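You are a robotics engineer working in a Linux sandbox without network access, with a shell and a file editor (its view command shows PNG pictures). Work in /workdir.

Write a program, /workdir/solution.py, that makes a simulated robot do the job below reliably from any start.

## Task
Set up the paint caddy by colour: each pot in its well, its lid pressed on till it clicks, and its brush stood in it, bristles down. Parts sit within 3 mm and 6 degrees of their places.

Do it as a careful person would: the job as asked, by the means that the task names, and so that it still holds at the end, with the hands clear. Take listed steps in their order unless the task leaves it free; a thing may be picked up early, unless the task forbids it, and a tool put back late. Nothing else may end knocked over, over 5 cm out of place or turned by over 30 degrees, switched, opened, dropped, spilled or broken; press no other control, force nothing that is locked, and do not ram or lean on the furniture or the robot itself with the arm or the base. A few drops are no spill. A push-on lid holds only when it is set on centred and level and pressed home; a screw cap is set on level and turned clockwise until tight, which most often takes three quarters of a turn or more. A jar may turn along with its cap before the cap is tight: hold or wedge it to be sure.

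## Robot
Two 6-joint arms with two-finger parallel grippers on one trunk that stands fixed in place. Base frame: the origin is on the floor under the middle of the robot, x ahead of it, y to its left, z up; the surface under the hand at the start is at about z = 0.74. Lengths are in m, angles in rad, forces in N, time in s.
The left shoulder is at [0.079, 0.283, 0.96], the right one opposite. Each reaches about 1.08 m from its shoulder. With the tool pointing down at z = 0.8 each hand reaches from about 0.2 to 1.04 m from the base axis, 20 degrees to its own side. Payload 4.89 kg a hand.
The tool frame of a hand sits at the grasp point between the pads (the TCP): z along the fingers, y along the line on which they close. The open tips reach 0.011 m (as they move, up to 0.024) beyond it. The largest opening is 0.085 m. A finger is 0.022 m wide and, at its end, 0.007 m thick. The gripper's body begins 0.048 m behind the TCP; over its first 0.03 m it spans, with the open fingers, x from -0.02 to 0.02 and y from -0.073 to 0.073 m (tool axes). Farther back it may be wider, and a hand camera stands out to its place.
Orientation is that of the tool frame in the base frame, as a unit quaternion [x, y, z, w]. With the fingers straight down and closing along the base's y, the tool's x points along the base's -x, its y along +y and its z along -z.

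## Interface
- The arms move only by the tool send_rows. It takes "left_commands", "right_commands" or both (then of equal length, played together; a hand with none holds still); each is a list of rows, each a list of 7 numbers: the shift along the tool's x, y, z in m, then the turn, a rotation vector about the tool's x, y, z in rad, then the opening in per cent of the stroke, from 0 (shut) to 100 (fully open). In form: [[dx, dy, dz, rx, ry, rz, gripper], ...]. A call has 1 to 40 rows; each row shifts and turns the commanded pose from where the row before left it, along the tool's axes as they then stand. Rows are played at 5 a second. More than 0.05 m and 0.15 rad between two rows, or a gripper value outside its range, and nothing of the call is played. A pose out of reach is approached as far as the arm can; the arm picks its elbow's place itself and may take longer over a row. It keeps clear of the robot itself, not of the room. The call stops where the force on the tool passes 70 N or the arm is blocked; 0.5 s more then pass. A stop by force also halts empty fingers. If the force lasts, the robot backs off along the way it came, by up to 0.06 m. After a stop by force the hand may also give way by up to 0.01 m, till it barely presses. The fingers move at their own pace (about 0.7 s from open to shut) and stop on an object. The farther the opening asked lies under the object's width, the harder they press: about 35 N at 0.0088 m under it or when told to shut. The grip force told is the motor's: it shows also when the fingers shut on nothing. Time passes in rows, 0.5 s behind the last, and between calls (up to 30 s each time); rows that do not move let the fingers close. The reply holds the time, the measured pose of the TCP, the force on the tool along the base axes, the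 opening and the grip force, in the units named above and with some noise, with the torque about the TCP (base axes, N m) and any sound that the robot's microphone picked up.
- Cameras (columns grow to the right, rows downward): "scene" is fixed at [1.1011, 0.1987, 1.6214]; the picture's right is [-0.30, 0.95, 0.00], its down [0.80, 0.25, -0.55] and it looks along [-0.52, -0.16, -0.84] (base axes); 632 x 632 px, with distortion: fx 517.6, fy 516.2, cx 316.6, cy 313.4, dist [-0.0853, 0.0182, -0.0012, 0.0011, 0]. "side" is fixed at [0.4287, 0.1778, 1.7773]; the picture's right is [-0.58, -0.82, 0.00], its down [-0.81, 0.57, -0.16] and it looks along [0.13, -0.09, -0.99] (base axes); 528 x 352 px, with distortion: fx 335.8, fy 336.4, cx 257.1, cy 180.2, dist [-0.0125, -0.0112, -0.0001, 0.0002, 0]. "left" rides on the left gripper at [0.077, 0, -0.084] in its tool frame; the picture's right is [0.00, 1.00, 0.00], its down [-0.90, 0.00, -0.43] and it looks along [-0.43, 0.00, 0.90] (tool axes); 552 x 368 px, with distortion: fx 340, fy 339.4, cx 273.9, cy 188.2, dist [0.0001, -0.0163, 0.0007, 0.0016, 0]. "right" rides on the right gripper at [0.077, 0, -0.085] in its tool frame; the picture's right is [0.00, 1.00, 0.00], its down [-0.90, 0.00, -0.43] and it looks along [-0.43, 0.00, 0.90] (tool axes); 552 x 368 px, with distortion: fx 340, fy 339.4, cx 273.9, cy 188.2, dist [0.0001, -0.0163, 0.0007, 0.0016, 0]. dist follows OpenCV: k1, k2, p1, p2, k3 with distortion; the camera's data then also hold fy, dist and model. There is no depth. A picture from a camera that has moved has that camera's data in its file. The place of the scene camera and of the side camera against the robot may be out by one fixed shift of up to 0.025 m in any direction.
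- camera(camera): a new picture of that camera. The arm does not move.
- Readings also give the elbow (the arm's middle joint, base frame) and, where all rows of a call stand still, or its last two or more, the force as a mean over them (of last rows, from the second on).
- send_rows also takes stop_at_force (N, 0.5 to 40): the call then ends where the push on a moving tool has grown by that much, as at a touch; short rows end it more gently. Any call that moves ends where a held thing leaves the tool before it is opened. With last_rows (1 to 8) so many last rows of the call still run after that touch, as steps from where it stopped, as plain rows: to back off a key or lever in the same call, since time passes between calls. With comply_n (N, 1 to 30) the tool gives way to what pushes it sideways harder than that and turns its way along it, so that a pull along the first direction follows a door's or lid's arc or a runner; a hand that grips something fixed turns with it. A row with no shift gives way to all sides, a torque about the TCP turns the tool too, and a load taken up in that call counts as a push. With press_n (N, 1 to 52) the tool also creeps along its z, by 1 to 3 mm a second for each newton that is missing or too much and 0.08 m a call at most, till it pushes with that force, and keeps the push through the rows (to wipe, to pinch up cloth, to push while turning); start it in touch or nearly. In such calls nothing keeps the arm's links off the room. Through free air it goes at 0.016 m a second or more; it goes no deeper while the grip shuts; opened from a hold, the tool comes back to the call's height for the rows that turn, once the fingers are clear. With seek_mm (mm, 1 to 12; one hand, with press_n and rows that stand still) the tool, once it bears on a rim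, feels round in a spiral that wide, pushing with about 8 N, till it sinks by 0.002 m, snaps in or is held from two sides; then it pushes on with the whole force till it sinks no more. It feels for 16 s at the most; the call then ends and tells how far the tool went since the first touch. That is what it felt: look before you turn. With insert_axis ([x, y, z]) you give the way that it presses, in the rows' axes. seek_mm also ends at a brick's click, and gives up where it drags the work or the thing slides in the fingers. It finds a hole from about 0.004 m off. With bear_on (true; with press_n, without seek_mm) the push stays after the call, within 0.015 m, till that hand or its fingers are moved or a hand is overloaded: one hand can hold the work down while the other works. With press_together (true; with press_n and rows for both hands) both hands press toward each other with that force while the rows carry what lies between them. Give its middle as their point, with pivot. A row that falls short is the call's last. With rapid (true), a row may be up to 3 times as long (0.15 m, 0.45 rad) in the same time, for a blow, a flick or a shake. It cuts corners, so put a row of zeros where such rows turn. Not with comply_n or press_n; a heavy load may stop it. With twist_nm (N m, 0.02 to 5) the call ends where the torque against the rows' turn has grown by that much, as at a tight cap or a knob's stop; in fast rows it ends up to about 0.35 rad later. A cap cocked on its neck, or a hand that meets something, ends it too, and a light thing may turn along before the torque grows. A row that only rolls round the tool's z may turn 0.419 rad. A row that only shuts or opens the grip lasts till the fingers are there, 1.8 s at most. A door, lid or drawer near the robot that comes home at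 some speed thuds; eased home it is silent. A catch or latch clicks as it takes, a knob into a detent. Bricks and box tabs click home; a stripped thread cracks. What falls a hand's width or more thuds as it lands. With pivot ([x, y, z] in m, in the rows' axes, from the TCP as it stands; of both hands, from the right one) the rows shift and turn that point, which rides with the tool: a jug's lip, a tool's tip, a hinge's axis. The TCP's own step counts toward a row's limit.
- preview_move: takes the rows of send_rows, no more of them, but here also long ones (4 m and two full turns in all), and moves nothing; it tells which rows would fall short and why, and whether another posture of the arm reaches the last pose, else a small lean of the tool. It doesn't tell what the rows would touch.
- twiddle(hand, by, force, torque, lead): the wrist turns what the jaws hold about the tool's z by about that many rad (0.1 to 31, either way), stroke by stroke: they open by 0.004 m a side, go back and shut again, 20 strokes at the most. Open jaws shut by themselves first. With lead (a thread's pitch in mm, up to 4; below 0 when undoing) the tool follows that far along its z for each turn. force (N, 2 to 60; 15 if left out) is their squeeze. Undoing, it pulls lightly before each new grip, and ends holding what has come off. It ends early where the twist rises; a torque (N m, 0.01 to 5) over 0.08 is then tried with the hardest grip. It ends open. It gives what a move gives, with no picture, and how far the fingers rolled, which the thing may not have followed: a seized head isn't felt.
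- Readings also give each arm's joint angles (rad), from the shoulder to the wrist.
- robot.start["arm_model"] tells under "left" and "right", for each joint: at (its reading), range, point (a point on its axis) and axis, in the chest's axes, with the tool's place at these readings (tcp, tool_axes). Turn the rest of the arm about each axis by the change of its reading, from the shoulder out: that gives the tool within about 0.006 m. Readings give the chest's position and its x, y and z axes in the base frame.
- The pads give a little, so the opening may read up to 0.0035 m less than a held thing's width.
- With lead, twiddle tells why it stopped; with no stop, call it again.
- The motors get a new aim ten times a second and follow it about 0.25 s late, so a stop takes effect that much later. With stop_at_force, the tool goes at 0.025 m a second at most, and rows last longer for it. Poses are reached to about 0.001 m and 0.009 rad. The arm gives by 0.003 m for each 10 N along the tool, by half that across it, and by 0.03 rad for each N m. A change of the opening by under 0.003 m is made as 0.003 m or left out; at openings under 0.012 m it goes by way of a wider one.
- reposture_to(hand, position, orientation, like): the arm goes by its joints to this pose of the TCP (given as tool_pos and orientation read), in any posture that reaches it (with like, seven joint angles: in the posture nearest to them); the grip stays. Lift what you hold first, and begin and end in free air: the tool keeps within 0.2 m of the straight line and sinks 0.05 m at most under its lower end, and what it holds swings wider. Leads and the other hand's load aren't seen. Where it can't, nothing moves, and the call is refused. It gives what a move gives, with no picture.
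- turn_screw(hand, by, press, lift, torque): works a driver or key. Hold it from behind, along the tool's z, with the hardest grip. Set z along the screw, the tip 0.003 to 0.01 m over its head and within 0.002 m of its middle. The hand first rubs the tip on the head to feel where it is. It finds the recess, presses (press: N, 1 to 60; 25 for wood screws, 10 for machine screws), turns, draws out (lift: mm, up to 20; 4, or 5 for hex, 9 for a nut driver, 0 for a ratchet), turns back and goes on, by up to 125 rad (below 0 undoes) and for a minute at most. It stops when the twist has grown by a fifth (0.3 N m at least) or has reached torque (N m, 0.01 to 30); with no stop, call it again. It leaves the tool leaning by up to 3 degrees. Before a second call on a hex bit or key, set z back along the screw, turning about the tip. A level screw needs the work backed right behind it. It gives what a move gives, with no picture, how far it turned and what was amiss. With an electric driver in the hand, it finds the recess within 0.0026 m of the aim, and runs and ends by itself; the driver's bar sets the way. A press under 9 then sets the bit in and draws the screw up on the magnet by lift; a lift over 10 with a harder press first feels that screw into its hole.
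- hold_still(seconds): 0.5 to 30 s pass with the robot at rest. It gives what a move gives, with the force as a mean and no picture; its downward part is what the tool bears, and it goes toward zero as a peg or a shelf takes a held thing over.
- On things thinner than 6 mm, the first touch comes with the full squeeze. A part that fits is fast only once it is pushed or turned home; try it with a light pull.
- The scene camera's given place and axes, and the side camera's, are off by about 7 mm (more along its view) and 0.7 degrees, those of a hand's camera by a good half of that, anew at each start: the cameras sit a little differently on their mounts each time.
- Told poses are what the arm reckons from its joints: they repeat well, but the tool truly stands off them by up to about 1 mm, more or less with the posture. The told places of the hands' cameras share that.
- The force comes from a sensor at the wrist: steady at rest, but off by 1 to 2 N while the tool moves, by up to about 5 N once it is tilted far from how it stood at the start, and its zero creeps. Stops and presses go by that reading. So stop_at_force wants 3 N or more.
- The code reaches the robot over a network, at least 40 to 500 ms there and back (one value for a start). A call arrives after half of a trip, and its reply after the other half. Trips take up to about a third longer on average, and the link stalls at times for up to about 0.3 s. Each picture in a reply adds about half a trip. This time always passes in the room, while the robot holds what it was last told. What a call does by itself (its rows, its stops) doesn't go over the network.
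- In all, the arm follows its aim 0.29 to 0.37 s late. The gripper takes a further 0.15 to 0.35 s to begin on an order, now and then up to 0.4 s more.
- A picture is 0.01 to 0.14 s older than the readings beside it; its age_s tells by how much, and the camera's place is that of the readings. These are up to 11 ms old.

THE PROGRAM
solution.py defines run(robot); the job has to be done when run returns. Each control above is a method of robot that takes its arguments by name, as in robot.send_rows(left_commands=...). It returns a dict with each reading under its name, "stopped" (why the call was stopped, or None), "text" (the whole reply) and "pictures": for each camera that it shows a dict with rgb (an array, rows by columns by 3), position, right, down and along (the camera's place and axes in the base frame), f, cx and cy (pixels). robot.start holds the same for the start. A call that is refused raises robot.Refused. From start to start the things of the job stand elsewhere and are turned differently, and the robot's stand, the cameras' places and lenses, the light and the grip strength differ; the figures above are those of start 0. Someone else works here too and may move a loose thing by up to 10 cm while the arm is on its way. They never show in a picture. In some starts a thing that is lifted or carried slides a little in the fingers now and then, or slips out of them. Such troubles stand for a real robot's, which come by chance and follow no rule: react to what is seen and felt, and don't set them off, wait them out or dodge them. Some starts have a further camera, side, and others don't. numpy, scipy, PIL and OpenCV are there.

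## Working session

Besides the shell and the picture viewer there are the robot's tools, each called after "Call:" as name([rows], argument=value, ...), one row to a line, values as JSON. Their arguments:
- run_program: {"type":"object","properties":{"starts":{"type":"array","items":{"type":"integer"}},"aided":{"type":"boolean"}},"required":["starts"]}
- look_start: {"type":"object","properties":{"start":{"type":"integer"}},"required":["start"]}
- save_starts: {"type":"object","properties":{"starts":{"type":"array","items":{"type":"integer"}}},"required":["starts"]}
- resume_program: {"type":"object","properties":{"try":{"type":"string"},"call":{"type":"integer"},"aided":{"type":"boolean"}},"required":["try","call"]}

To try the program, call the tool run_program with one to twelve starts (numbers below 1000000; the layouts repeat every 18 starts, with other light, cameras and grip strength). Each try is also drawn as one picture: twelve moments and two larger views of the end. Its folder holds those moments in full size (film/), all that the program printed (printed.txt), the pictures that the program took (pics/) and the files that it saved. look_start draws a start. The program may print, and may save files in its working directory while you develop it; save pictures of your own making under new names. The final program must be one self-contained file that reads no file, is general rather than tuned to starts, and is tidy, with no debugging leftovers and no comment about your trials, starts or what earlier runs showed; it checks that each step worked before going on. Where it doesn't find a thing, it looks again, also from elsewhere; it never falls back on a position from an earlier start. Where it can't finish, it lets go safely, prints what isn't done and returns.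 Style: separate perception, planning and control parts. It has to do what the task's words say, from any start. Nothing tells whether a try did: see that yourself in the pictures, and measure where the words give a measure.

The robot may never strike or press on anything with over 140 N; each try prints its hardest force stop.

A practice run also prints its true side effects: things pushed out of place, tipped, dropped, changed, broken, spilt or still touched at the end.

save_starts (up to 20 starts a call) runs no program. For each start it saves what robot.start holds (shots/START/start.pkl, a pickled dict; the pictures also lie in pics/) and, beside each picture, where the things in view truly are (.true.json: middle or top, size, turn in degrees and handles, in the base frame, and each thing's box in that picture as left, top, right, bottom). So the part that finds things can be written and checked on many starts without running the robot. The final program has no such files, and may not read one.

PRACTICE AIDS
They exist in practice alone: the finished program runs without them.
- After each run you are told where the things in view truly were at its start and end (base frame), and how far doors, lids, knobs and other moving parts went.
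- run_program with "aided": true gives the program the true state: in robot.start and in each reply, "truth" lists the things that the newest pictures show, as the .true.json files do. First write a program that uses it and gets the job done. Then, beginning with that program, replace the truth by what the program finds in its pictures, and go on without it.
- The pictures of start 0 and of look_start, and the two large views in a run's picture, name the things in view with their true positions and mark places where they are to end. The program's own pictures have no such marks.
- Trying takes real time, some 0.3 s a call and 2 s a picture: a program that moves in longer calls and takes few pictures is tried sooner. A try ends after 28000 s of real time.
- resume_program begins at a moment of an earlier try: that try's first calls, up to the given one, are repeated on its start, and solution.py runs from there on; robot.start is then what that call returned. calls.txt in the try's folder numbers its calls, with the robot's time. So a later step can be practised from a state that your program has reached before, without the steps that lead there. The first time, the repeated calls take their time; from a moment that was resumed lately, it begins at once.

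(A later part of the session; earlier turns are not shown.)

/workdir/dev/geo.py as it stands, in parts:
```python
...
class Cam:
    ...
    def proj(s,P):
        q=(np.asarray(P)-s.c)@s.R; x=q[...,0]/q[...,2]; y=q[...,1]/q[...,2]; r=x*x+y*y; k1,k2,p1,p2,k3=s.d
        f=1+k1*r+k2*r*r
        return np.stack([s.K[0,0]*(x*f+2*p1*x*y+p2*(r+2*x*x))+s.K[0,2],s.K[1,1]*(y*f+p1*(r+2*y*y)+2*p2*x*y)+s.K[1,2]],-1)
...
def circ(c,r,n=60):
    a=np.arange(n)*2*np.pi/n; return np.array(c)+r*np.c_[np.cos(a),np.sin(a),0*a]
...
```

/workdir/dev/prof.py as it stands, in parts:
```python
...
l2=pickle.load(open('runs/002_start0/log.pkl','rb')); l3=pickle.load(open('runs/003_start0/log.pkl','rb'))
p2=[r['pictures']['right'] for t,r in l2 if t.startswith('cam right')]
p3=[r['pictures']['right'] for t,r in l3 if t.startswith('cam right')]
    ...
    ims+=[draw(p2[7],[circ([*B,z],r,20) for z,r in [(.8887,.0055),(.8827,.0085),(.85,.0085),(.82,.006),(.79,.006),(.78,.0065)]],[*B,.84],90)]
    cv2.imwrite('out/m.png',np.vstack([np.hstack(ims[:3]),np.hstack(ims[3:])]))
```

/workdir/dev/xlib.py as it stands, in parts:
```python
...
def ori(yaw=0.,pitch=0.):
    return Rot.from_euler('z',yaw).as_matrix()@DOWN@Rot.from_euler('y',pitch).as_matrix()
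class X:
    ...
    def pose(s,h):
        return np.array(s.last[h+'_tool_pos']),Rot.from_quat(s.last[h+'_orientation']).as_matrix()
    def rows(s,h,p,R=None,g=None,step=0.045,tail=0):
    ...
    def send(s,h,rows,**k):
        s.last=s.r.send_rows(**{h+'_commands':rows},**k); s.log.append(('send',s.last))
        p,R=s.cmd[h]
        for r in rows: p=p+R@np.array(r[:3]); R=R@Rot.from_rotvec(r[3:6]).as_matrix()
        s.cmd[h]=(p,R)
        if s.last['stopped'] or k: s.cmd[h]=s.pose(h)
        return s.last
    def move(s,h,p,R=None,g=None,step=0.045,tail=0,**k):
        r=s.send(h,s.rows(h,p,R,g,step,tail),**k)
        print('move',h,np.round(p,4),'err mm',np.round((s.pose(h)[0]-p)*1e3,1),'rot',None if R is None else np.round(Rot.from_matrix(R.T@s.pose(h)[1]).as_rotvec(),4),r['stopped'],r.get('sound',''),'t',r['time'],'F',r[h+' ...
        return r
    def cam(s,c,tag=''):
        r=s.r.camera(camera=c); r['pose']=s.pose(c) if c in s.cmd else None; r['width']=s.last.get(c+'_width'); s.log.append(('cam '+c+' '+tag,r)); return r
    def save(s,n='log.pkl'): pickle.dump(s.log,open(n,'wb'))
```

```bash
cd /workdir; cat > dev/kin.py <<'E'
import numpy as np, pickle, json, glob
from scipy.spatial.transform import Rotation as Rot
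d=pickle.load(open('shots/0/start.pkl','rb'))
for h in ('left','right'):
    m=d['arm_model'][h]
    idx=[0,1,3,4,5,6]
    P=np.array(m['point'])[idx]; A=np.array(m['axis'])[idx]
    print(h,[np.round(np.linalg.norm(np.cross(P[i+1]-P[i],A[i])),4) for i in range(5)], np.round((P-P[0])@A[1],4), np.linalg.norm(np.array(m['tcp'])-P[5]))
W={'red':(-.088,.038),'yellow':(0,.038),'blue':(.088,.038),'orange':(-.044,-.037),'green':(.044,-.037)}
for s in range(18):
    th={}
    for f in glob.glob(f'shots/{s}/pics/*.true.json'):
        for t in json.load(open(f))['things']: th[t['name']]=t
    c=th['paint caddy']; a=np.radians(c['yaw']); R=np.array([[np.cos(a),-np.sin(a)],[np.sin(a),np.cos(a)]])
    out=[]
    for n,t in th.items():
        if n=='paint caddy': continue
        w=np.array(c['centre'][:2])+R@W[n.split()[0]]
        best=min((max(np.linalg.norm(w-b),np.linalg.norm(np.array(t['centre'][:2])-b)),h) for h,b in (('L',(.06,.42)),('R',(.06,-.42))))
        out.append((round(float(best[0]),3),best[1],n))
    print(s,[sorted([o for o in out if o[2].endswith(k)])[-1] for k in ('pot','lid','brush')])
E
python3 dev/kin.py
cat > dev/x5.py <<'E'
def run(robot):
    x=X(robot); h='right'; O=ori()
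    x.move('left',[0.38,0.40,1.12],ori())
    def err(tag):
        p,R=x.pose(h); print(tag,np.round((p-x.cmd[h][0])*1e3,1),np.round(Rot.from_matrix(x.cmd[h][1].T@R).as_rotvec()*1e3),x.last['time'])
    for tgt in ([.65,-.1,.9],[.7,-.05,.88]):
        x.move(h,tgt,O); err('arrive')
        for i in range(3): x.send(h,[[0,0,0,0,0,0,100]]); err('zero row')
        for i in range(2): x.last=robot.hold_still(seconds=1.0); err('hold')
        for d in [(.0003,0,0)]*5+[(-.0003,0,0)]*5+[(0,.0003,0)]*5+[(0,-.0003,0)]*5:
            p0=x.pose(h)[0]; x.send(h,x.rows(h,x.cmd[h][0]+d)); err('step %s moved %s'%(d,np.round((x.pose(h)[0]-p0)*1e3,1)))
        for i in range(6):
            x.send(h,x.rows(h,x.cmd[h][0]+[0,0,-.004],step=.002)); err('down')
    x.cam('scene'); x.cam('side')
E
cat dev/xlib.py dev/x5.py > solution.py
```

```text
left [np.float64(0.138), np.float64(0.425), np.float64(0.3921), np.float64(0.0001), np.float64(0.1)] [ 0.    -0.138 -0.007 -0.007 -0.134 -0.134] 0.1421
right [np.float64(0.138), np.float64(0.425), np.float64(0.392), np.float64(0.0), np.float64(0.1001)] [0.    0.138 0.007 0.007 0.134 0.134] 0.1420001408450006
0 [(0.723, 'L', 'yellow paint pot'), (0.777, 'R', 'red funnel lid'), (0.777, 'R', 'red chubby brush')]
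1 [(0.749, 'R', 'blue paint pot'), (0.828, 'R', 'red funnel lid'), (0.828, 'R', 'red chubby brush')]
2 [(0.909, 'L', 'blue paint pot'), (0.876, 'L', 'blue funnel lid'), (0.92, 'R', 'blue chubby brush')]
3 [(0.807, 'L', 'yellow paint pot'), (0.775, 'R', 'red funnel lid'), (0.851, 'R', 'orange chubby brush')]
4 [(0.711, 'L', 'yellow paint pot'), (0.837, 'L', 'red funnel lid'), (0.843, 'R', 'red chubby brush')]
5 [(0.806, 'L', 'orange paint pot'), (0.813, 'L', 'blue funnel lid'), (0.824, 'R', 'orange chubby brush')]
6 [(0.798, 'L', 'yellow paint pot'), (0.887, 'R', 'red funnel lid'), (0.887, 'R', 'red chubby brush')]
7 [(0.734, 'L', 'blue paint pot'), (0.755, 'R', 'yellow funnel lid'), (0.817, 'R', 'blue chubby brush')]
8 [(0.777, 'L', 'red paint pot'), (0.873, 'L', 'red funnel lid'), (0.896, 'R', 'orange chubby brush')]
9 [(0.827, 'L', 'blue paint pot'), (0.827, 'L', 'blue funnel lid'), (0.859, 'R', 'blue chubby brush')]
10 [(0.87, 'L', 'yellow paint pot'), (0.923, 'R', 'red funnel lid'), (0.923, 'R', 'red chubby brush')]
11 [(0.857, 'L', 'red paint pot'), (0.847, 'R', 'red funnel lid'), (0.853, 'R', 'orange chubby brush')]
12 [(0.83, 'L', 'yellow paint pot'), (0.896, 'L', 'blue funnel lid'), (0.908, 'R', 'blue chubby brush')]
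13 [(0.853, 'L', 'yellow paint pot'), (0.896, 'L', 'blue funnel lid'), (0.838, 'R', 'orange chubby brush')]
14 [(0.935, 'L', 'blue paint pot'), (0.938, 'L', 'blue funnel lid'), (1.027, 'R', 'blue chubby brush')]
15 [(0.848, 'L', 'yellow paint pot'), (0.786, 'R', 'orange funnel lid'), (0.88, 'R', 'yellow chubby brush')]
16 [(0.782, 'L', 'yellow paint pot'), (0.87, 'R', 'red funnel lid'), (0.87, 'R', 'red chubby brush')]
17 [(0.849, 'L', 'yellow paint pot'), (0.844, 'L', 'green funnel lid'), (0.852, 'R', 'yellow chubby brush')]
```

Call:
run_program(starts=[0])

```text
start 0: the program ran to its end; ended at 69 s after 67 calls; force stops 0; side effects: none; picture: runs/006_start0/film.png
truly, at the start (base frame, m): paint caddy middle [0.61, 0.0, 0.753], turned -90.0 degrees; red paint pot middle [0.549, 0.217, 0.767], turned -107.0 degrees; red chubby brush middle [0.745, -0.291, 0.817], turned -95.0 degrees; yellow paint pot middle [0.748, 0.211, 0.767], turned -67.0 degrees; yellow chubby brush middle [0.755, -0.159, 0.817], turned -95.0 degrees; blue paint pot middle [0.489, -0.19, 0.767], turned -159.0 degrees; blue chubby brush middle [0.748, -0.247, 0.817], turned -95.0 degrees; orange paint pot middle [0.671, 0.26, 0.767], turned -9.0 degrees; orange chubby brush middle [0.741, -0.334, 0.817], turned -95.0 degrees; green paint pot middle [0.579, 0.368, 0.767], turned 83.0 degrees; green chubby brush middle [0.752, -0.203, 0.817], turned -95.0 degrees; red funnel lid middle [0.574, -0.325, 0.751], turned -125.0 degrees; yellow funnel lid middle [0.59, -0.213, 0.751], turned 164.0 degrees; blue funnel lid middle [0.743, 0.116, 0.751], turned -13.0 degrees; orange funnel lid middle [0.472, -0.332, 0.751], turned 6.0 degrees; green funnel lid middle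 [0.466, 0.29, 0.751], turned -84.0 degrees
truly, at the end (base frame, m): paint caddy middle [0.61, 0.0, 0.753], turned -90.0 degrees; red paint pot middle [0.549, 0.217, 0.767], turned -107.0 degrees; red chubby brush middle [0.745, -0.291, 0.817], turned -95.0 degrees; yellow paint pot middle [0.748, 0.211, 0.767], turned -67.0 degrees; yellow chubby brush middle [0.755, -0.159, 0.817], turned -95.0 degrees; blue paint pot middle [0.489, -0.19, 0.767], turned -159.0 degrees; blue chubby brush middle [0.748, -0.247, 0.817], turned -95.0 degrees; orange paint pot middle [0.671, 0.26, 0.767], turned -9.0 degrees; orange chubby brush middle [0.741, -0.334, 0.817], turned -95.0 degrees; green paint pot middle [0.579, 0.368, 0.767], turned 83.0 degrees; green chubby brush middle [0.752, -0.203, 0.817], turned -95.0 degrees; red funnel lid middle [0.574, -0.325, 0.751], turned -125.0 degrees; yellow funnel lid middle [0.59, -0.213, 0.751], turned 164.0 degrees; blue funnel lid middle [0.743, 0.116, 0.751], turned -13.0 degrees; orange funnel lid middle [0.472, -0.332, 0.751], turned 6.0 degrees; green funnel lid middle [0.466, 0.29, 0.751], turned -84.0 degrees
-2.  0.] 26.1
step (0, -0.0003, 0) moved [0.  0.1 0. ] [-0.1  0.6  0.4] [ 0. -2.  0.] 27.0
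step (0, -0.0003, 0) moved [ 0.4 -1.1  0. ] [ 0.3 -0.2  0.4] [ 0. -2.  0.] 27.9
down [ 0.2 -0.   0. ] [ 0. -2.  0.] 29.2
down [ 0.4 -0.  -0.1] [ 0. -2.  0.] 30.5
down [ 0.3 -0.2  0.5] [ 0. -2.  0.] 31.8
down [ 0.4 -0.2  0.6] [ 0. -2.  0.] 33.1
down [ 0.4 -0.3  0.5] [ 0. -2.  0.] 34.4
down [ 0.5 -0.1  0.9] [ 0. -2.  0.] 35.7
move right [ 0.7  -0.05  0.88] err mm [-0.2  0.3  0.4] rot [0.002 0.    0.   ] None  t 36.8 F [-1.0, -0.2, 0.0] w 0.0851 0.1
arrive [-0.2  0.3  0.4] [2. 0. 0.] 36.8
zero row [-0.1  0.2  0.3] [ 0. -2.  0.] 37.7
zero row [-0.2  0.2  0.4] [ 0. -2.  0.] 38.6
zero row [-0.1  0.2  0.3] [ 0. -2.  0.] 39.5
hold [-0.1  0.2  0.3] [ 0. -2.  0.] 41.1
hold [-0.2  0.2  0.3] [ 0. -2.  0.] 42.7
step (0.0003, 0, 0) moved [0.8 0.2 0.1] [0.3 0.4 0.4] [ 0. -2.  0.] 43.6
step (0.0003, 0, 0) moved [0. 0. 0.] [0.  0.4 0.4] [ 0. -2.  0.] 44.5
step (0.0003, 0, 0) moved [0. 0. 0.] [-0.3  0.4  0.4] [ 0. -2.  0.] 45.4
step (0.0003, 0, 0) moved [0. 0. 0.] [-0.6  0.4  0.4] [ 0. -2.  0.] 46.3
step (0.0003, 0, 0) moved [1.1 0.3 0. ] [0.2 0.7 0.4] [ 0. -2.  0.] 47.2
step (-0.0003, 0, 0) moved [-0.1  0.   0. ] [0.4 0.7 0.4] [ 0. -2.  0.] 48.1
step (-0.0003, 0, 0) moved [-1.  -0.3 -0.2] [-0.3  0.4  0.2] [ 0. -2.  0.] 49.0
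step (-0.0003, 0, 0) moved [0.  0.  0.1] [0.  0.4 0.3] [ 0. -2.  0.] 50.0
step (-0.0003, 0, 0) moved [0. 0. 0.] [0.3 0.4 0.3] [ 0. -2.  0.] 50.8
step (-0.0003, 0, 0) moved [0. 0. 0.] [0.6 0.4 0.3] [ 0. -2.  0.] 51.8
step (0, 0.0003, 0) moved [0. 0. 0.] [0.6 0.1 0.3] [ 0. -2.  0.] 52.6
step (0, 0.0003, 0) moved [0. 0. 0.] [ 0.6 -0.2  0.3] [ 0. -2.  0.] 53.6
step (0, 0.0003, 0) moved [-0.2  1.1  0.1] [0.4 0.6 0.4] [ 0. -2.  0.] 54.5
step (0, 0.0003, 0) moved [0. 0. 0.] [0.4 0.3 0.4] [ 0. -2.  0.] 55.4
step (0, 0.0003, 0) moved [0. 0. 0.] [ 0.4 -0.   0.4] [ 0. -2.  0.] 56.3
step (0, -0.0003, 0) moved [0. 0. 0.] [0.4 0.3 0.4] [ 0. -2.  0.] 57.2
step (0, -0.0003, 0) moved [0. 0. 0.] [0.4 0.6 0.4] [ 0. -2.  0.] 58.1
step (0, -0.0003, 0) moved [0. 0. 0.] [0.4 0.9 0.4] [ 0. -2.  0.] 59.0
step (0, -0.0003, 0) moved [ 0.3 -1.1  0. ] [0.7 0.1 0.4] [ 0. -2.  0.] 59.9
step (0, -0.0003, 0) moved [0.  0.1 0. ] [0.7 0.5 0.4] [ 0. -2.  0.] 60.8
down [-0.1  0.2  1.1] [ 0. -2.  0.] 62.1
down [-0.1  0.4  1. ] [ 0. -2.  0.] 63.4
down [0.4 0.4 1.1] [ 0. -2.  0.] 64.7
down [-0.   0.4  1.1] [ 0. -2.  0.] 66.0
down [-0.2  0.3  0.9] [ 0. -2.  0.] 67.5
down [0.3 0.3 0.6] [ 0. -2.  0.] 68.8
```

```bash
cd /workdir; cat > dev/x6.py <<'E'
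def run(robot):
    x=X(robot)
    x.move('left',[0.55,0.40,1.05],ori())
    x.move('right',[0.55,-0.1,1.0],ori(np.pi/2))
    # left camera looks along -y
    x.move('left',[0.55,0.30,1.03],ori(-np.pi/2,0))
    x.move('left',[0.55,0.12,1.03],ori(-np.pi/2,-1.1))
    for g in (100,87,67,38,20):
        x.move('right',[0.55,-0.1,1.0],ori(np.pi/2),g=g); r=x.cam('left','g%d'%g); r['rp']=x.pose('right'); r['rw']=x.last['right_width']
    x.move('right',[0.55,-0.1,1.0],ori(0),g=100); r=x.cam('left','side'); r['rp']=x.pose('right'); r['rw']=x.last['right_width']
    x.move('right',[0.55,-0.15,0.92],ori(0),g=100); r=x.cam('left','side'); r['rp']=x.pose('right'); r['rw']=x.last['right_width']
    x.save()
E
cat dev/xlib.py dev/x6.py > solution.py
```

```text
(no output)
```

Call:
run_program(starts=[0], aided=true)

```text
start 0: the program ran to its end; ended at 22 s after 18 calls; force stops 0; side effects: none; picture: runs/007_start0/film.png
truly, at the start (base frame, m): paint caddy middle [0.61, 0.0, 0.753], turned -90.0 degrees; red paint pot middle [0.549, 0.217, 0.767], turned -107.0 degrees; red chubby brush middle [0.745, -0.291, 0.817], turned -95.0 degrees; yellow paint pot middle [0.748, 0.211, 0.767], turned -67.0 degrees; yellow chubby brush middle [0.755, -0.159, 0.817], turned -95.0 degrees; blue paint pot middle [0.489, -0.19, 0.767], turned -159.0 degrees; blue chubby brush middle [0.748, -0.247, 0.817], turned -95.0 degrees; orange paint pot middle [0.671, 0.26, 0.767], turned -9.0 degrees; orange chubby brush middle [0.741, -0.334, 0.817], turned -95.0 degrees; green paint pot middle [0.579, 0.368, 0.767], turned 83.0 degrees; green chubby brush middle [0.752, -0.203, 0.817], turned -95.0 degrees; red funnel lid middle [0.574, -0.325, 0.751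], turned -125.0 degrees; yellow funnel lid middle [0.59, -0.213, 0.751], turned 164.0 degrees; blue funnel lid middle [0.743, 0.116, 0.751], turned -13.0 degrees; orange funnel lid middle [0.472, -0.332, 0.751], turned 6.0 degrees; green funnel lid middle [0.466, 0.29, 0.751], turned -84.0 degrees
truly, at the end (base frame, m): paint caddy middle [0.61, 0.0, 0.753], turned -90.0 degrees; red paint pot middle [0.549, 0.217, 0.767], turned -107.0 degrees; red chubby brush middle [0.745, -0.291, 0.817], turned -95.0 degrees; yellow paint pot middle [0.748, 0.211, 0.767], turned -67.0 degrees; yellow chubby brush middle [0.755, -0.159, 0.817], turned -95.0 degrees; blue paint pot middle [0.489, -0.19, 0.767], turned -159.0 degrees; blue chubby brush middle [0.748, -0.247, 0.817], turned -95.0 degrees; orange paint pot middle [0.671, 0.26, 0.767], turned -9.0 degrees; orange chubby brush middle [0.741, -0.334, 0.817], turned -95.0 degrees; green paint pot middle [0.579, 0.368, 0.767], turned 83.0 degrees; green chubby brush middle [0.752, -0.203, 0.817], turned -95.0 degrees; red funnel lid middle [0.574, -0.325, 0.751], turned -125.0 degrees; yellow funnel lid middle [0.59, -0.213, 0.751], turned 164.0 degrees; blue funnel lid middle [0.743, 0.116, 0.751], turned -13.0 degrees; orange funnel lid middle [0.472, -0.332, 0.751], turned 6.0 degrees; green funnel lid middle [0.466, 0.29, 0.751], turned -84.0 degrees
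move left [0.55 0.4  1.05] err mm [ 0.2  0.  -0.3] rot [ 0.002 -0.004  0.   ] None  t 1.5 F [0.1, 0.2, 0.8] w 0.0851 0.0
move right [ 0.55 -0.1   1.  ] err mm [ 0.7 -0.1 -0.3] rot [-0.0042  0.0042 -0.    ] None  t 4.6 F [-0.6, 0.3, -0.2] w 0.0851 0.0
move left [0.55 0.3  1.03] err mm [-0.1  0.4 -0.7] rot [0.0028 0.     0.0028] None  t 7.7 F [-0.9, -0.1, 0.6] w 0.0851 0.2
move left [0.55 0.12 1.03] err mm [ 0.6  0.7 -0.6] rot [0.     0.0056 0.    ] None  t 10.1 F [-1.8, -1.3, 0.4] w 0.0851 0.1
move right [ 0.55 -0.1   1.  ] err mm [ 0.5 -0.1  0. ] rot [-0.0042  0.0042  0.0028] None  t 11.0 F [0.2, 0.0, -0.7] w 0.0851 0.1
move right [ 0.55 -0.1   1.  ] err mm [ 0.5 -0.1  0. ] rot [-0.0042  0.0042  0.0028] None  t 12.4 F [0.1, 0.1, -0.8] w 0.0745 0.1
move right [ 0.55 -0.1   1.  ] err mm [ 0.5 -0.1  0. ] rot [-0.0042  0.0042  0.0028] None  t 13.9 F [-0.1, 0.1, -0.6] w 0.0572 0.1
move right [ 0.55 -0.1   1.  ] err mm [ 0.5 -0.1  0. ] rot [-0.0042  0.0042  0.0028] None  t 15.4 F [0.1, 0.1, -0.5] w 0.0325 0.1
move right [ 0.55 -0.1   1.  ] err mm [ 0.5 -0.1  0. ] rot [-0.0042  0.0042  0.0028] None  t 16.8 F [0.3, 0.2, -0.5] w 0.0173 0.1
move right [ 0.55 -0.1   1.  ] err mm [0.4 0.  0.2] rot [0.    0.002 0.002] None  t 20.1 F [-0.9, 0.8, 0.1] w 0.0851 0.1
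move right [ 0.55 -0.15  0.92] err mm [ 0.2 -0.1 -0.5] rot [-0.002  0.004 -0.002] None  t 21.6 F [-0.1, 0.5, -0.4] w 0.0851 0.1
```

Call:
save_starts(starts=[18,19,20,21,22,23,24,25,26,27,28,29,30,31,32,33,34,35])

```text
shots/18: start.pkl, pics/000_scene.true.json, pics/000_right.true.json, pics/000_left.true.json, pics/000_side.true.json
shots/19: start.pkl, pics/000_scene.true.json, pics/000_right.true.json, pics/000_left.true.json, pics/000_side.true.json
shots/20: start.pkl, pics/000_scene.true.json, pics/000_right.true.json, pics/000_left.true.json, pics/000_side.true.json
shots/21: start.pkl, pics/000_scene.true.json, pics/000_right.true.json, pics/000_left.true.json, pics/000_side.true.json
shots/22: start.pkl, pics/000_scene.true.json, pics/000_right.true.json, pics/000_left.true.json, pics/000_side.true.json
shots/23: start.pkl, pics/000_scene.true.json, pics/000_right.true.json, pics/000_left.true.json, pics/000_side.true.json
shots/24: start.pkl, pics/000_scene.true.json, pics/000_right.true.json, pics/000_left.true.json, pics/000_side.true.json
shots/25: start.pkl, pics/000_scene.true.json, pics/000_right.true.json, pics/000_left.true.json, pics/000_side.true.json
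shots/26: start.pkl, pics/000_scene.true.json, pics/000_right.true.json, pics/000_left.true.json, pics/000_side.true.json
shots/27: start.pkl, pics/000_scene.true.json, pics/000_right.true.json, pics/000_left.true.json, pics/000_side.true.json
shots/28: start.pkl, pics/000_scene.true.json, pics/000_right.true.json, pics/000_left.true.json, pics/000_side.true.json
shots/29: start.pkl, pics/000_scene.true.json, pics/000_right.true.json, pics/000_left.true.json, pics/000_side.true.json
shots/30: start.pkl, pics/000_scene.true.json, pics/000_right.true.json, pics/000_left.true.json, pics/000_side.true.json
shots/31: start.pkl, pics/000_scene.true.json, pics/000_right.true.json, pics/000_left.true.json, pics/000_side.true.json
shots/32: start.pkl, pics/000_scene.true.json, pics/000_right.true.json, pics/000_left.true.json, pics/000_side.true.json
shots/33: start.pkl, pics/000_scene.true.json, pics/000_right.true.json, pics/000_left.true.json, pics/000_side.true.json
shots/34: start.pkl, pics/000_scene.true.json, pics/000_right.true.json, pics/000_left.true.json, pics/000_side.true.json
shots/35: start.pkl, pics/000_scene.true.json, pics/000_right.true.json, pics/000_left.true.json, pics/000_side.true.json
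```

```bash
cd /workdir; cat > dev/grip.py <<'E'
import sys; sys.path.insert(0,'dev')
from geo import *
log=pickle.load(open('runs/007_start0/log.pkl','rb'))
ims=[]
for t,r in log:
    if not t.startswith('cam left'): continue
    c=Cam(r['pictures']['left']); p,R=r['rp']
    # rectify to tool plane, 2.5 px per mm
    S=2.5; a,z=np.meshgrid(np.arange(-125,125,1/S),np.arange(-220,40,1/S))
    L=np.stack([0*a,a,z],-1) if 'side' not in t else np.stack([a,0*a,z],-1)
    uv=c.proj(p+L/1e3@R.T).astype(np.float32)
    im=cv2.remap(c.rgb[...,::-1].copy(),uv[...,0],uv[...,1],cv2.INTER_CUBIC); im=(255*(im/255.)**0.6).astype(np.uint8)
    for k in range(-120,121,20):
        x=int((k+125)*S); im[::4,x]=(0,255,255); cv2.putText(im,str(k),(x-10,12),0,.35,(0,0,255))
    for k in range(-200,40,20):
        y=int((k+220)*S); im[y,::4]=(0,255,255); cv2.putText(im,str(k),(0,y),0,.35,(0,0,255))
    cv2.putText(im,str(r['rw']),(40,40),0,.6,(0,0,255)); ims.append(im)
ims=[ims[i] for i in (0,1,2,3,5,6)]
cv2.imwrite('out/m.png',np.vstack([np.hstack(ims[:3]),np.hstack(ims[3:])]))
E
python3 dev/grip.py
```

```text
(no output)
```

View /workdir/out/m.png

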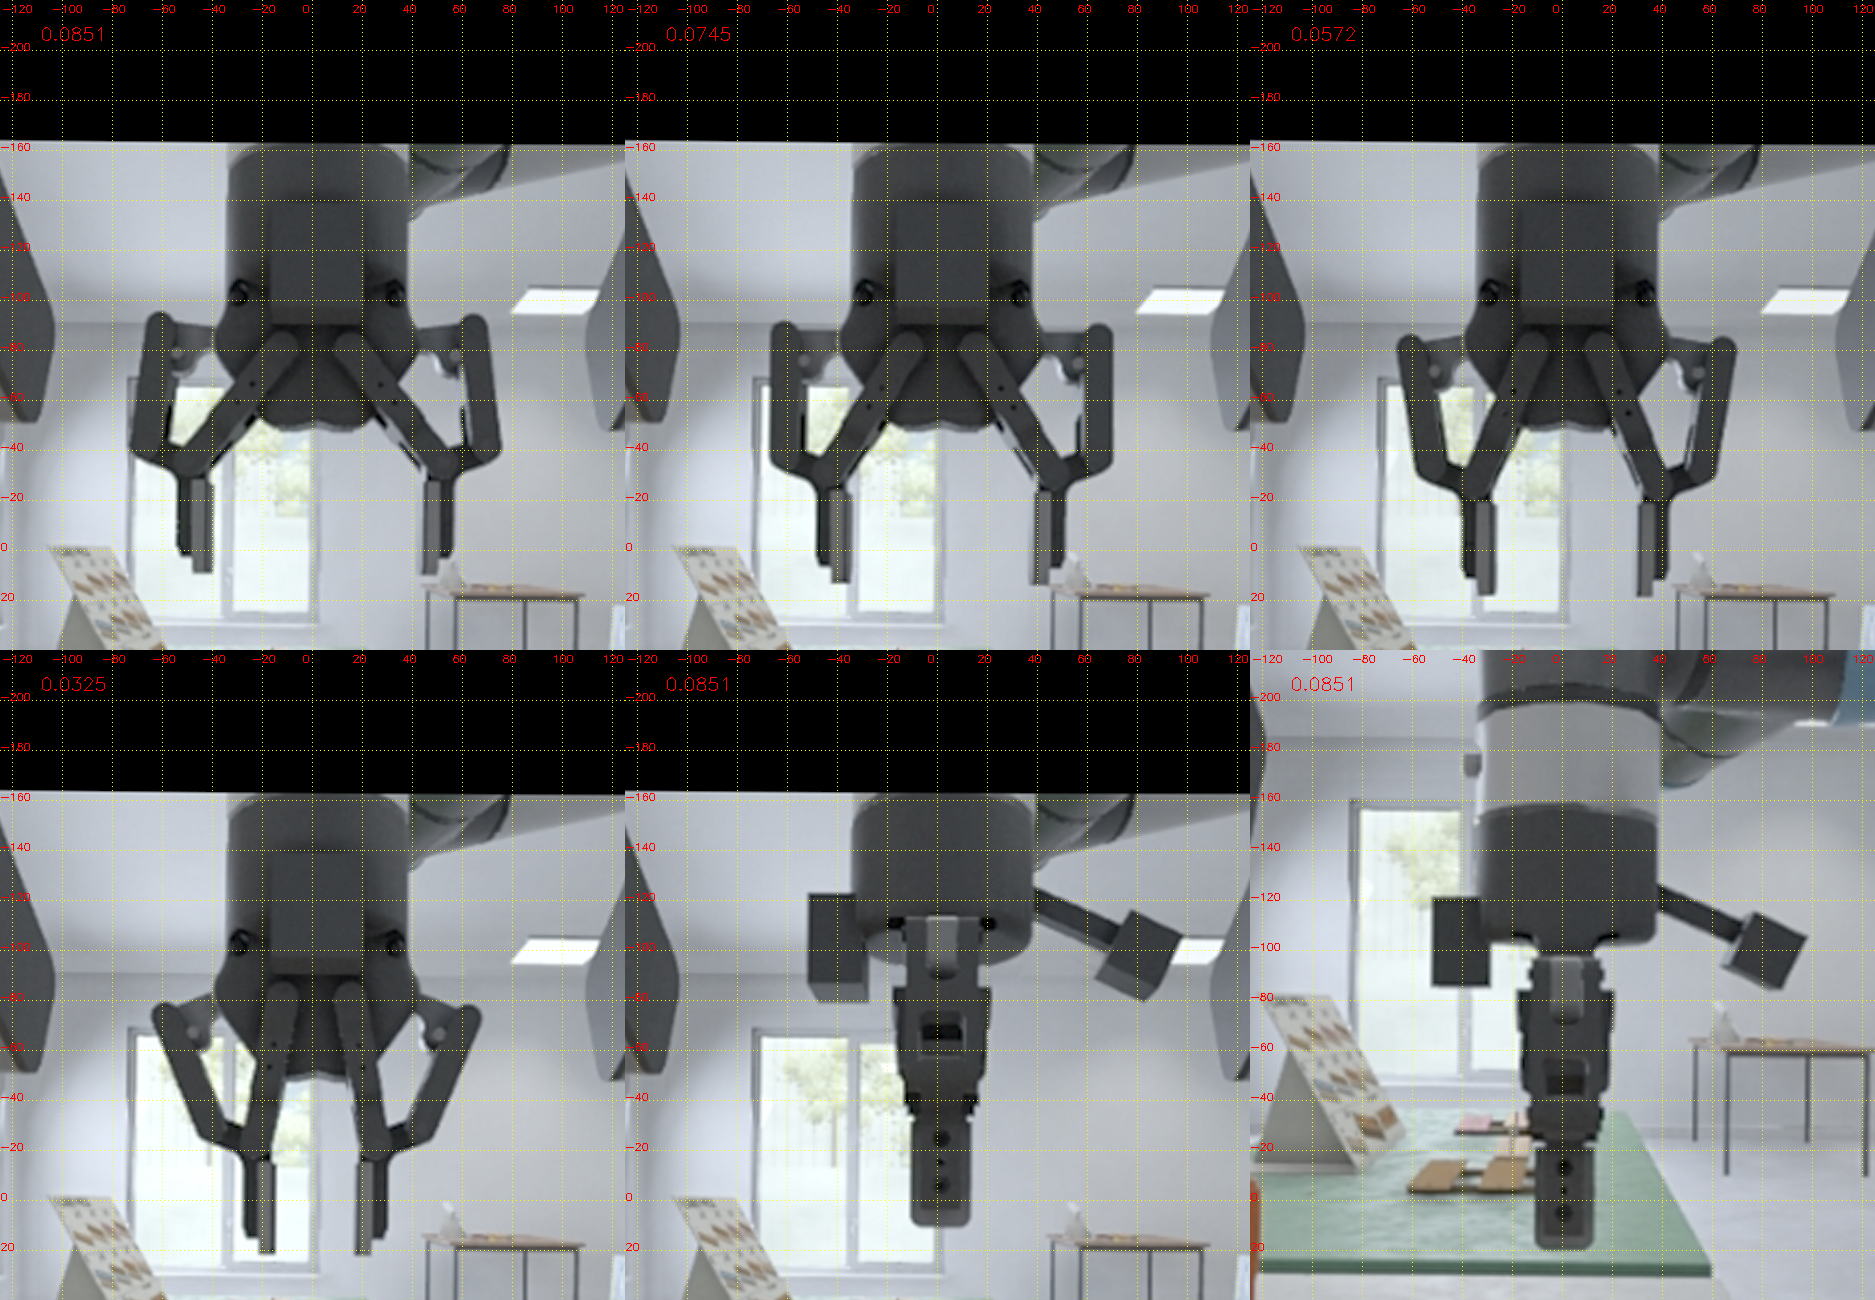

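```bash
cd /workdir; cat > dev/col.py <<'E'
import sys; sys.path.insert(0,'dev')
from geo import *
import json,glob,collections
W={'red':(-.088,.038),'yellow':(0,.038),'blue':(.088,.038),'orange':(-.044,-.037),'green':(.044,-.037)}
st=collections.defaultdict(list); gains=[]
for s in range(36):
    d=pickle.load(open(f'shots/{s}/start.pkl','rb'))
    for h in('left','right'):
        c=Cam(d['pictures'][h]); im=cv2.GaussianBlur(c.rgb.astype(np.float32),(0,0),0.8)
        px=im[::4,::4].reshape(-1,3); mx=px.max(1); sat=(mx-px.min(1))/(mx+1e-6)
        g=np.median(px[(sat<0.25)&(mx>70)],0); gains.append(g); im=im/g
        hsv=cv2.cvtColor(im.astype(np.float32),cv2.COLOR_RGB2HSV)
        def add(k,P):
            uv=np.round(c.proj(P)).astype(int); ok=(uv[:,0]>2)&(uv[:,0]<549)&(uv[:,1]>2)&(uv[:,1]<235)
            if ok.all():
                v=hsv[uv[:,1],uv[:,0]]; v[:,0]=np.where(v[:,0]>300,v[:,0]-360,v[:,0]); st[k].append(np.median(v,0))
        for t in json.load(open(f'shots/{s}/pics/000_{h}.true.json'))['things']:
            col=t['name'].split()[0]; p=np.array(t['centre'])
            if 'pot' in t['name']: add(col+' pot in',circ([*p[:2],.795],.015))
            if 'lid' in t['name']: add(col+' lid',circ([*p[:2],.762],.02))
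            if 'brush' in t['name']: add(col+' brush',np.array([[*p[:2],z] for z in np.linspace(.83,.88,9)]))
            if 'caddy' in t['name']:
                a=np.radians(t['yaw']); R=np.array([[np.cos(a),-np.sin(a)],[np.sin(a),np.cos(a)]])
                for k,w in W.items():
                    add(k+' ring',circ([*(p[:2]+R@w),.766],.030)); add('wood',circ([*(p[:2]+R@w),.766],.041))
np.set_printoptions(precision=2,suppress=True)
g=np.array(gains); print(g.min(0),g.max(0),(g/g.mean(1)[:,None]).min(0),(g/g.mean(1)[:,None]).max(0))
for k in sorted(st):
    v=np.array(st[k]); print(k,len(v),'H',np.percentile(v[:,0],[0,5,50,95,100]),'S',np.percentile(v[:,1],[0,5,50,95,100]),'V',np.percentile(v[:,2],[0,5,50,95,100]))
E
python3 dev/col.py
```

```text
[97.05 99.45 99.5 ] [164.31 157.56 155.3 ] [0.97 0.98 0.94] [1.08 1.02 1.03]
blue lid 13 H [222.61 222.86 223.78 225.09 225.15] S [0.5  0.5  0.6  0.66 0.67] V [0.94 0.94 1.03 1.07 1.09]
blue pot in 22 H [220.68 221.34 225.13 227.01 229.23] S [0.71 0.75 0.86 0.93 0.93] V [0.2  0.2  0.24 0.31 0.31]
blue ring 19 H [ 33.16 202.85 223.82 225.67 226.39] S [0.21 0.22 0.39 0.61 0.63] V [0.79 0.8  0.85 0.93 0.97]
green lid 23 H [124.71 125.01 126.14 126.76 126.93] S [0.44 0.51 0.55 0.58 0.59] V [0.65 0.65 0.7  0.78 0.8 ]
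green pot in 23 H [120.02 122.63 123.54 126.18 126.59] S [0.6  0.61 0.78 0.85 0.87] V [0.14 0.15 0.18 0.26 0.27]
green ring 25 H [ 44.58  78.84  96.38 121.17 122.73] S [0.36 0.37 0.43 0.51 0.52] V [0.66 0.69 0.73 0.83 0.84]
orange lid 26 H [13.75 14.24 16.97 18.05 19.33] S [0.02 0.6  0.75 0.8  0.8 ] V [1.05 1.12 1.17 1.25 1.31]
orange pot in 25 H [10.08 10.56 13.48 15.91 16.58] S [0.93 0.95 0.98 0.99 0.99] V [0.34 0.39 0.44 0.49 0.49]
orange ring 24 H [17.49 17.75 19.83 27.72 28.17] S [0.54 0.55 0.67 0.75 0.77] V [1.08 1.08 1.16 1.28 1.31]
red lid 21 H [-0.75 -0.62  0.23  0.68  0.73] S [0.59 0.64 0.67 0.7  0.71] V [0.78 0.87 0.96 1.04 1.04]
red pot in 25 H [-0.06 -0.04  0.43  1.06  1.2 ] S [0.66 0.79 0.95 0.97 0.97] V [0.24 0.25 0.32 0.39 0.42]
red ring 26 H [ 1.86  2.06  8.13 27.62 29.32] S [0.5  0.52 0.59 0.72 0.72] V [0.91 0.95 1.05 1.13 1.14]
wood 106 H [33.   33.95 35.54 36.75 37.43] S [0.38 0.39 0.42 0.44 0.45] V [0.96 1.02 1.08 1.22 1.25]
yellow lid 22 H [46.89 46.94 47.82 48.88 49.06] S [0.56 0.59 0.72 0.81 0.83] V [0.97 1.05 1.21 1.26 1.27]
yellow pot in 10 H [44.34 44.37 45.57 46.96 47.28] S [0.98 0.98 0.99 0.99 1.  ] V [0.37 0.39 0.45 0.49 0.5 ]
yellow ring 27 H [36.94 39.1  45.85 48.32 48.6 ] S [0.54 0.56 0.65 0.75 0.78] V [1.03 1.06 1.17 1.28 1.33]
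```

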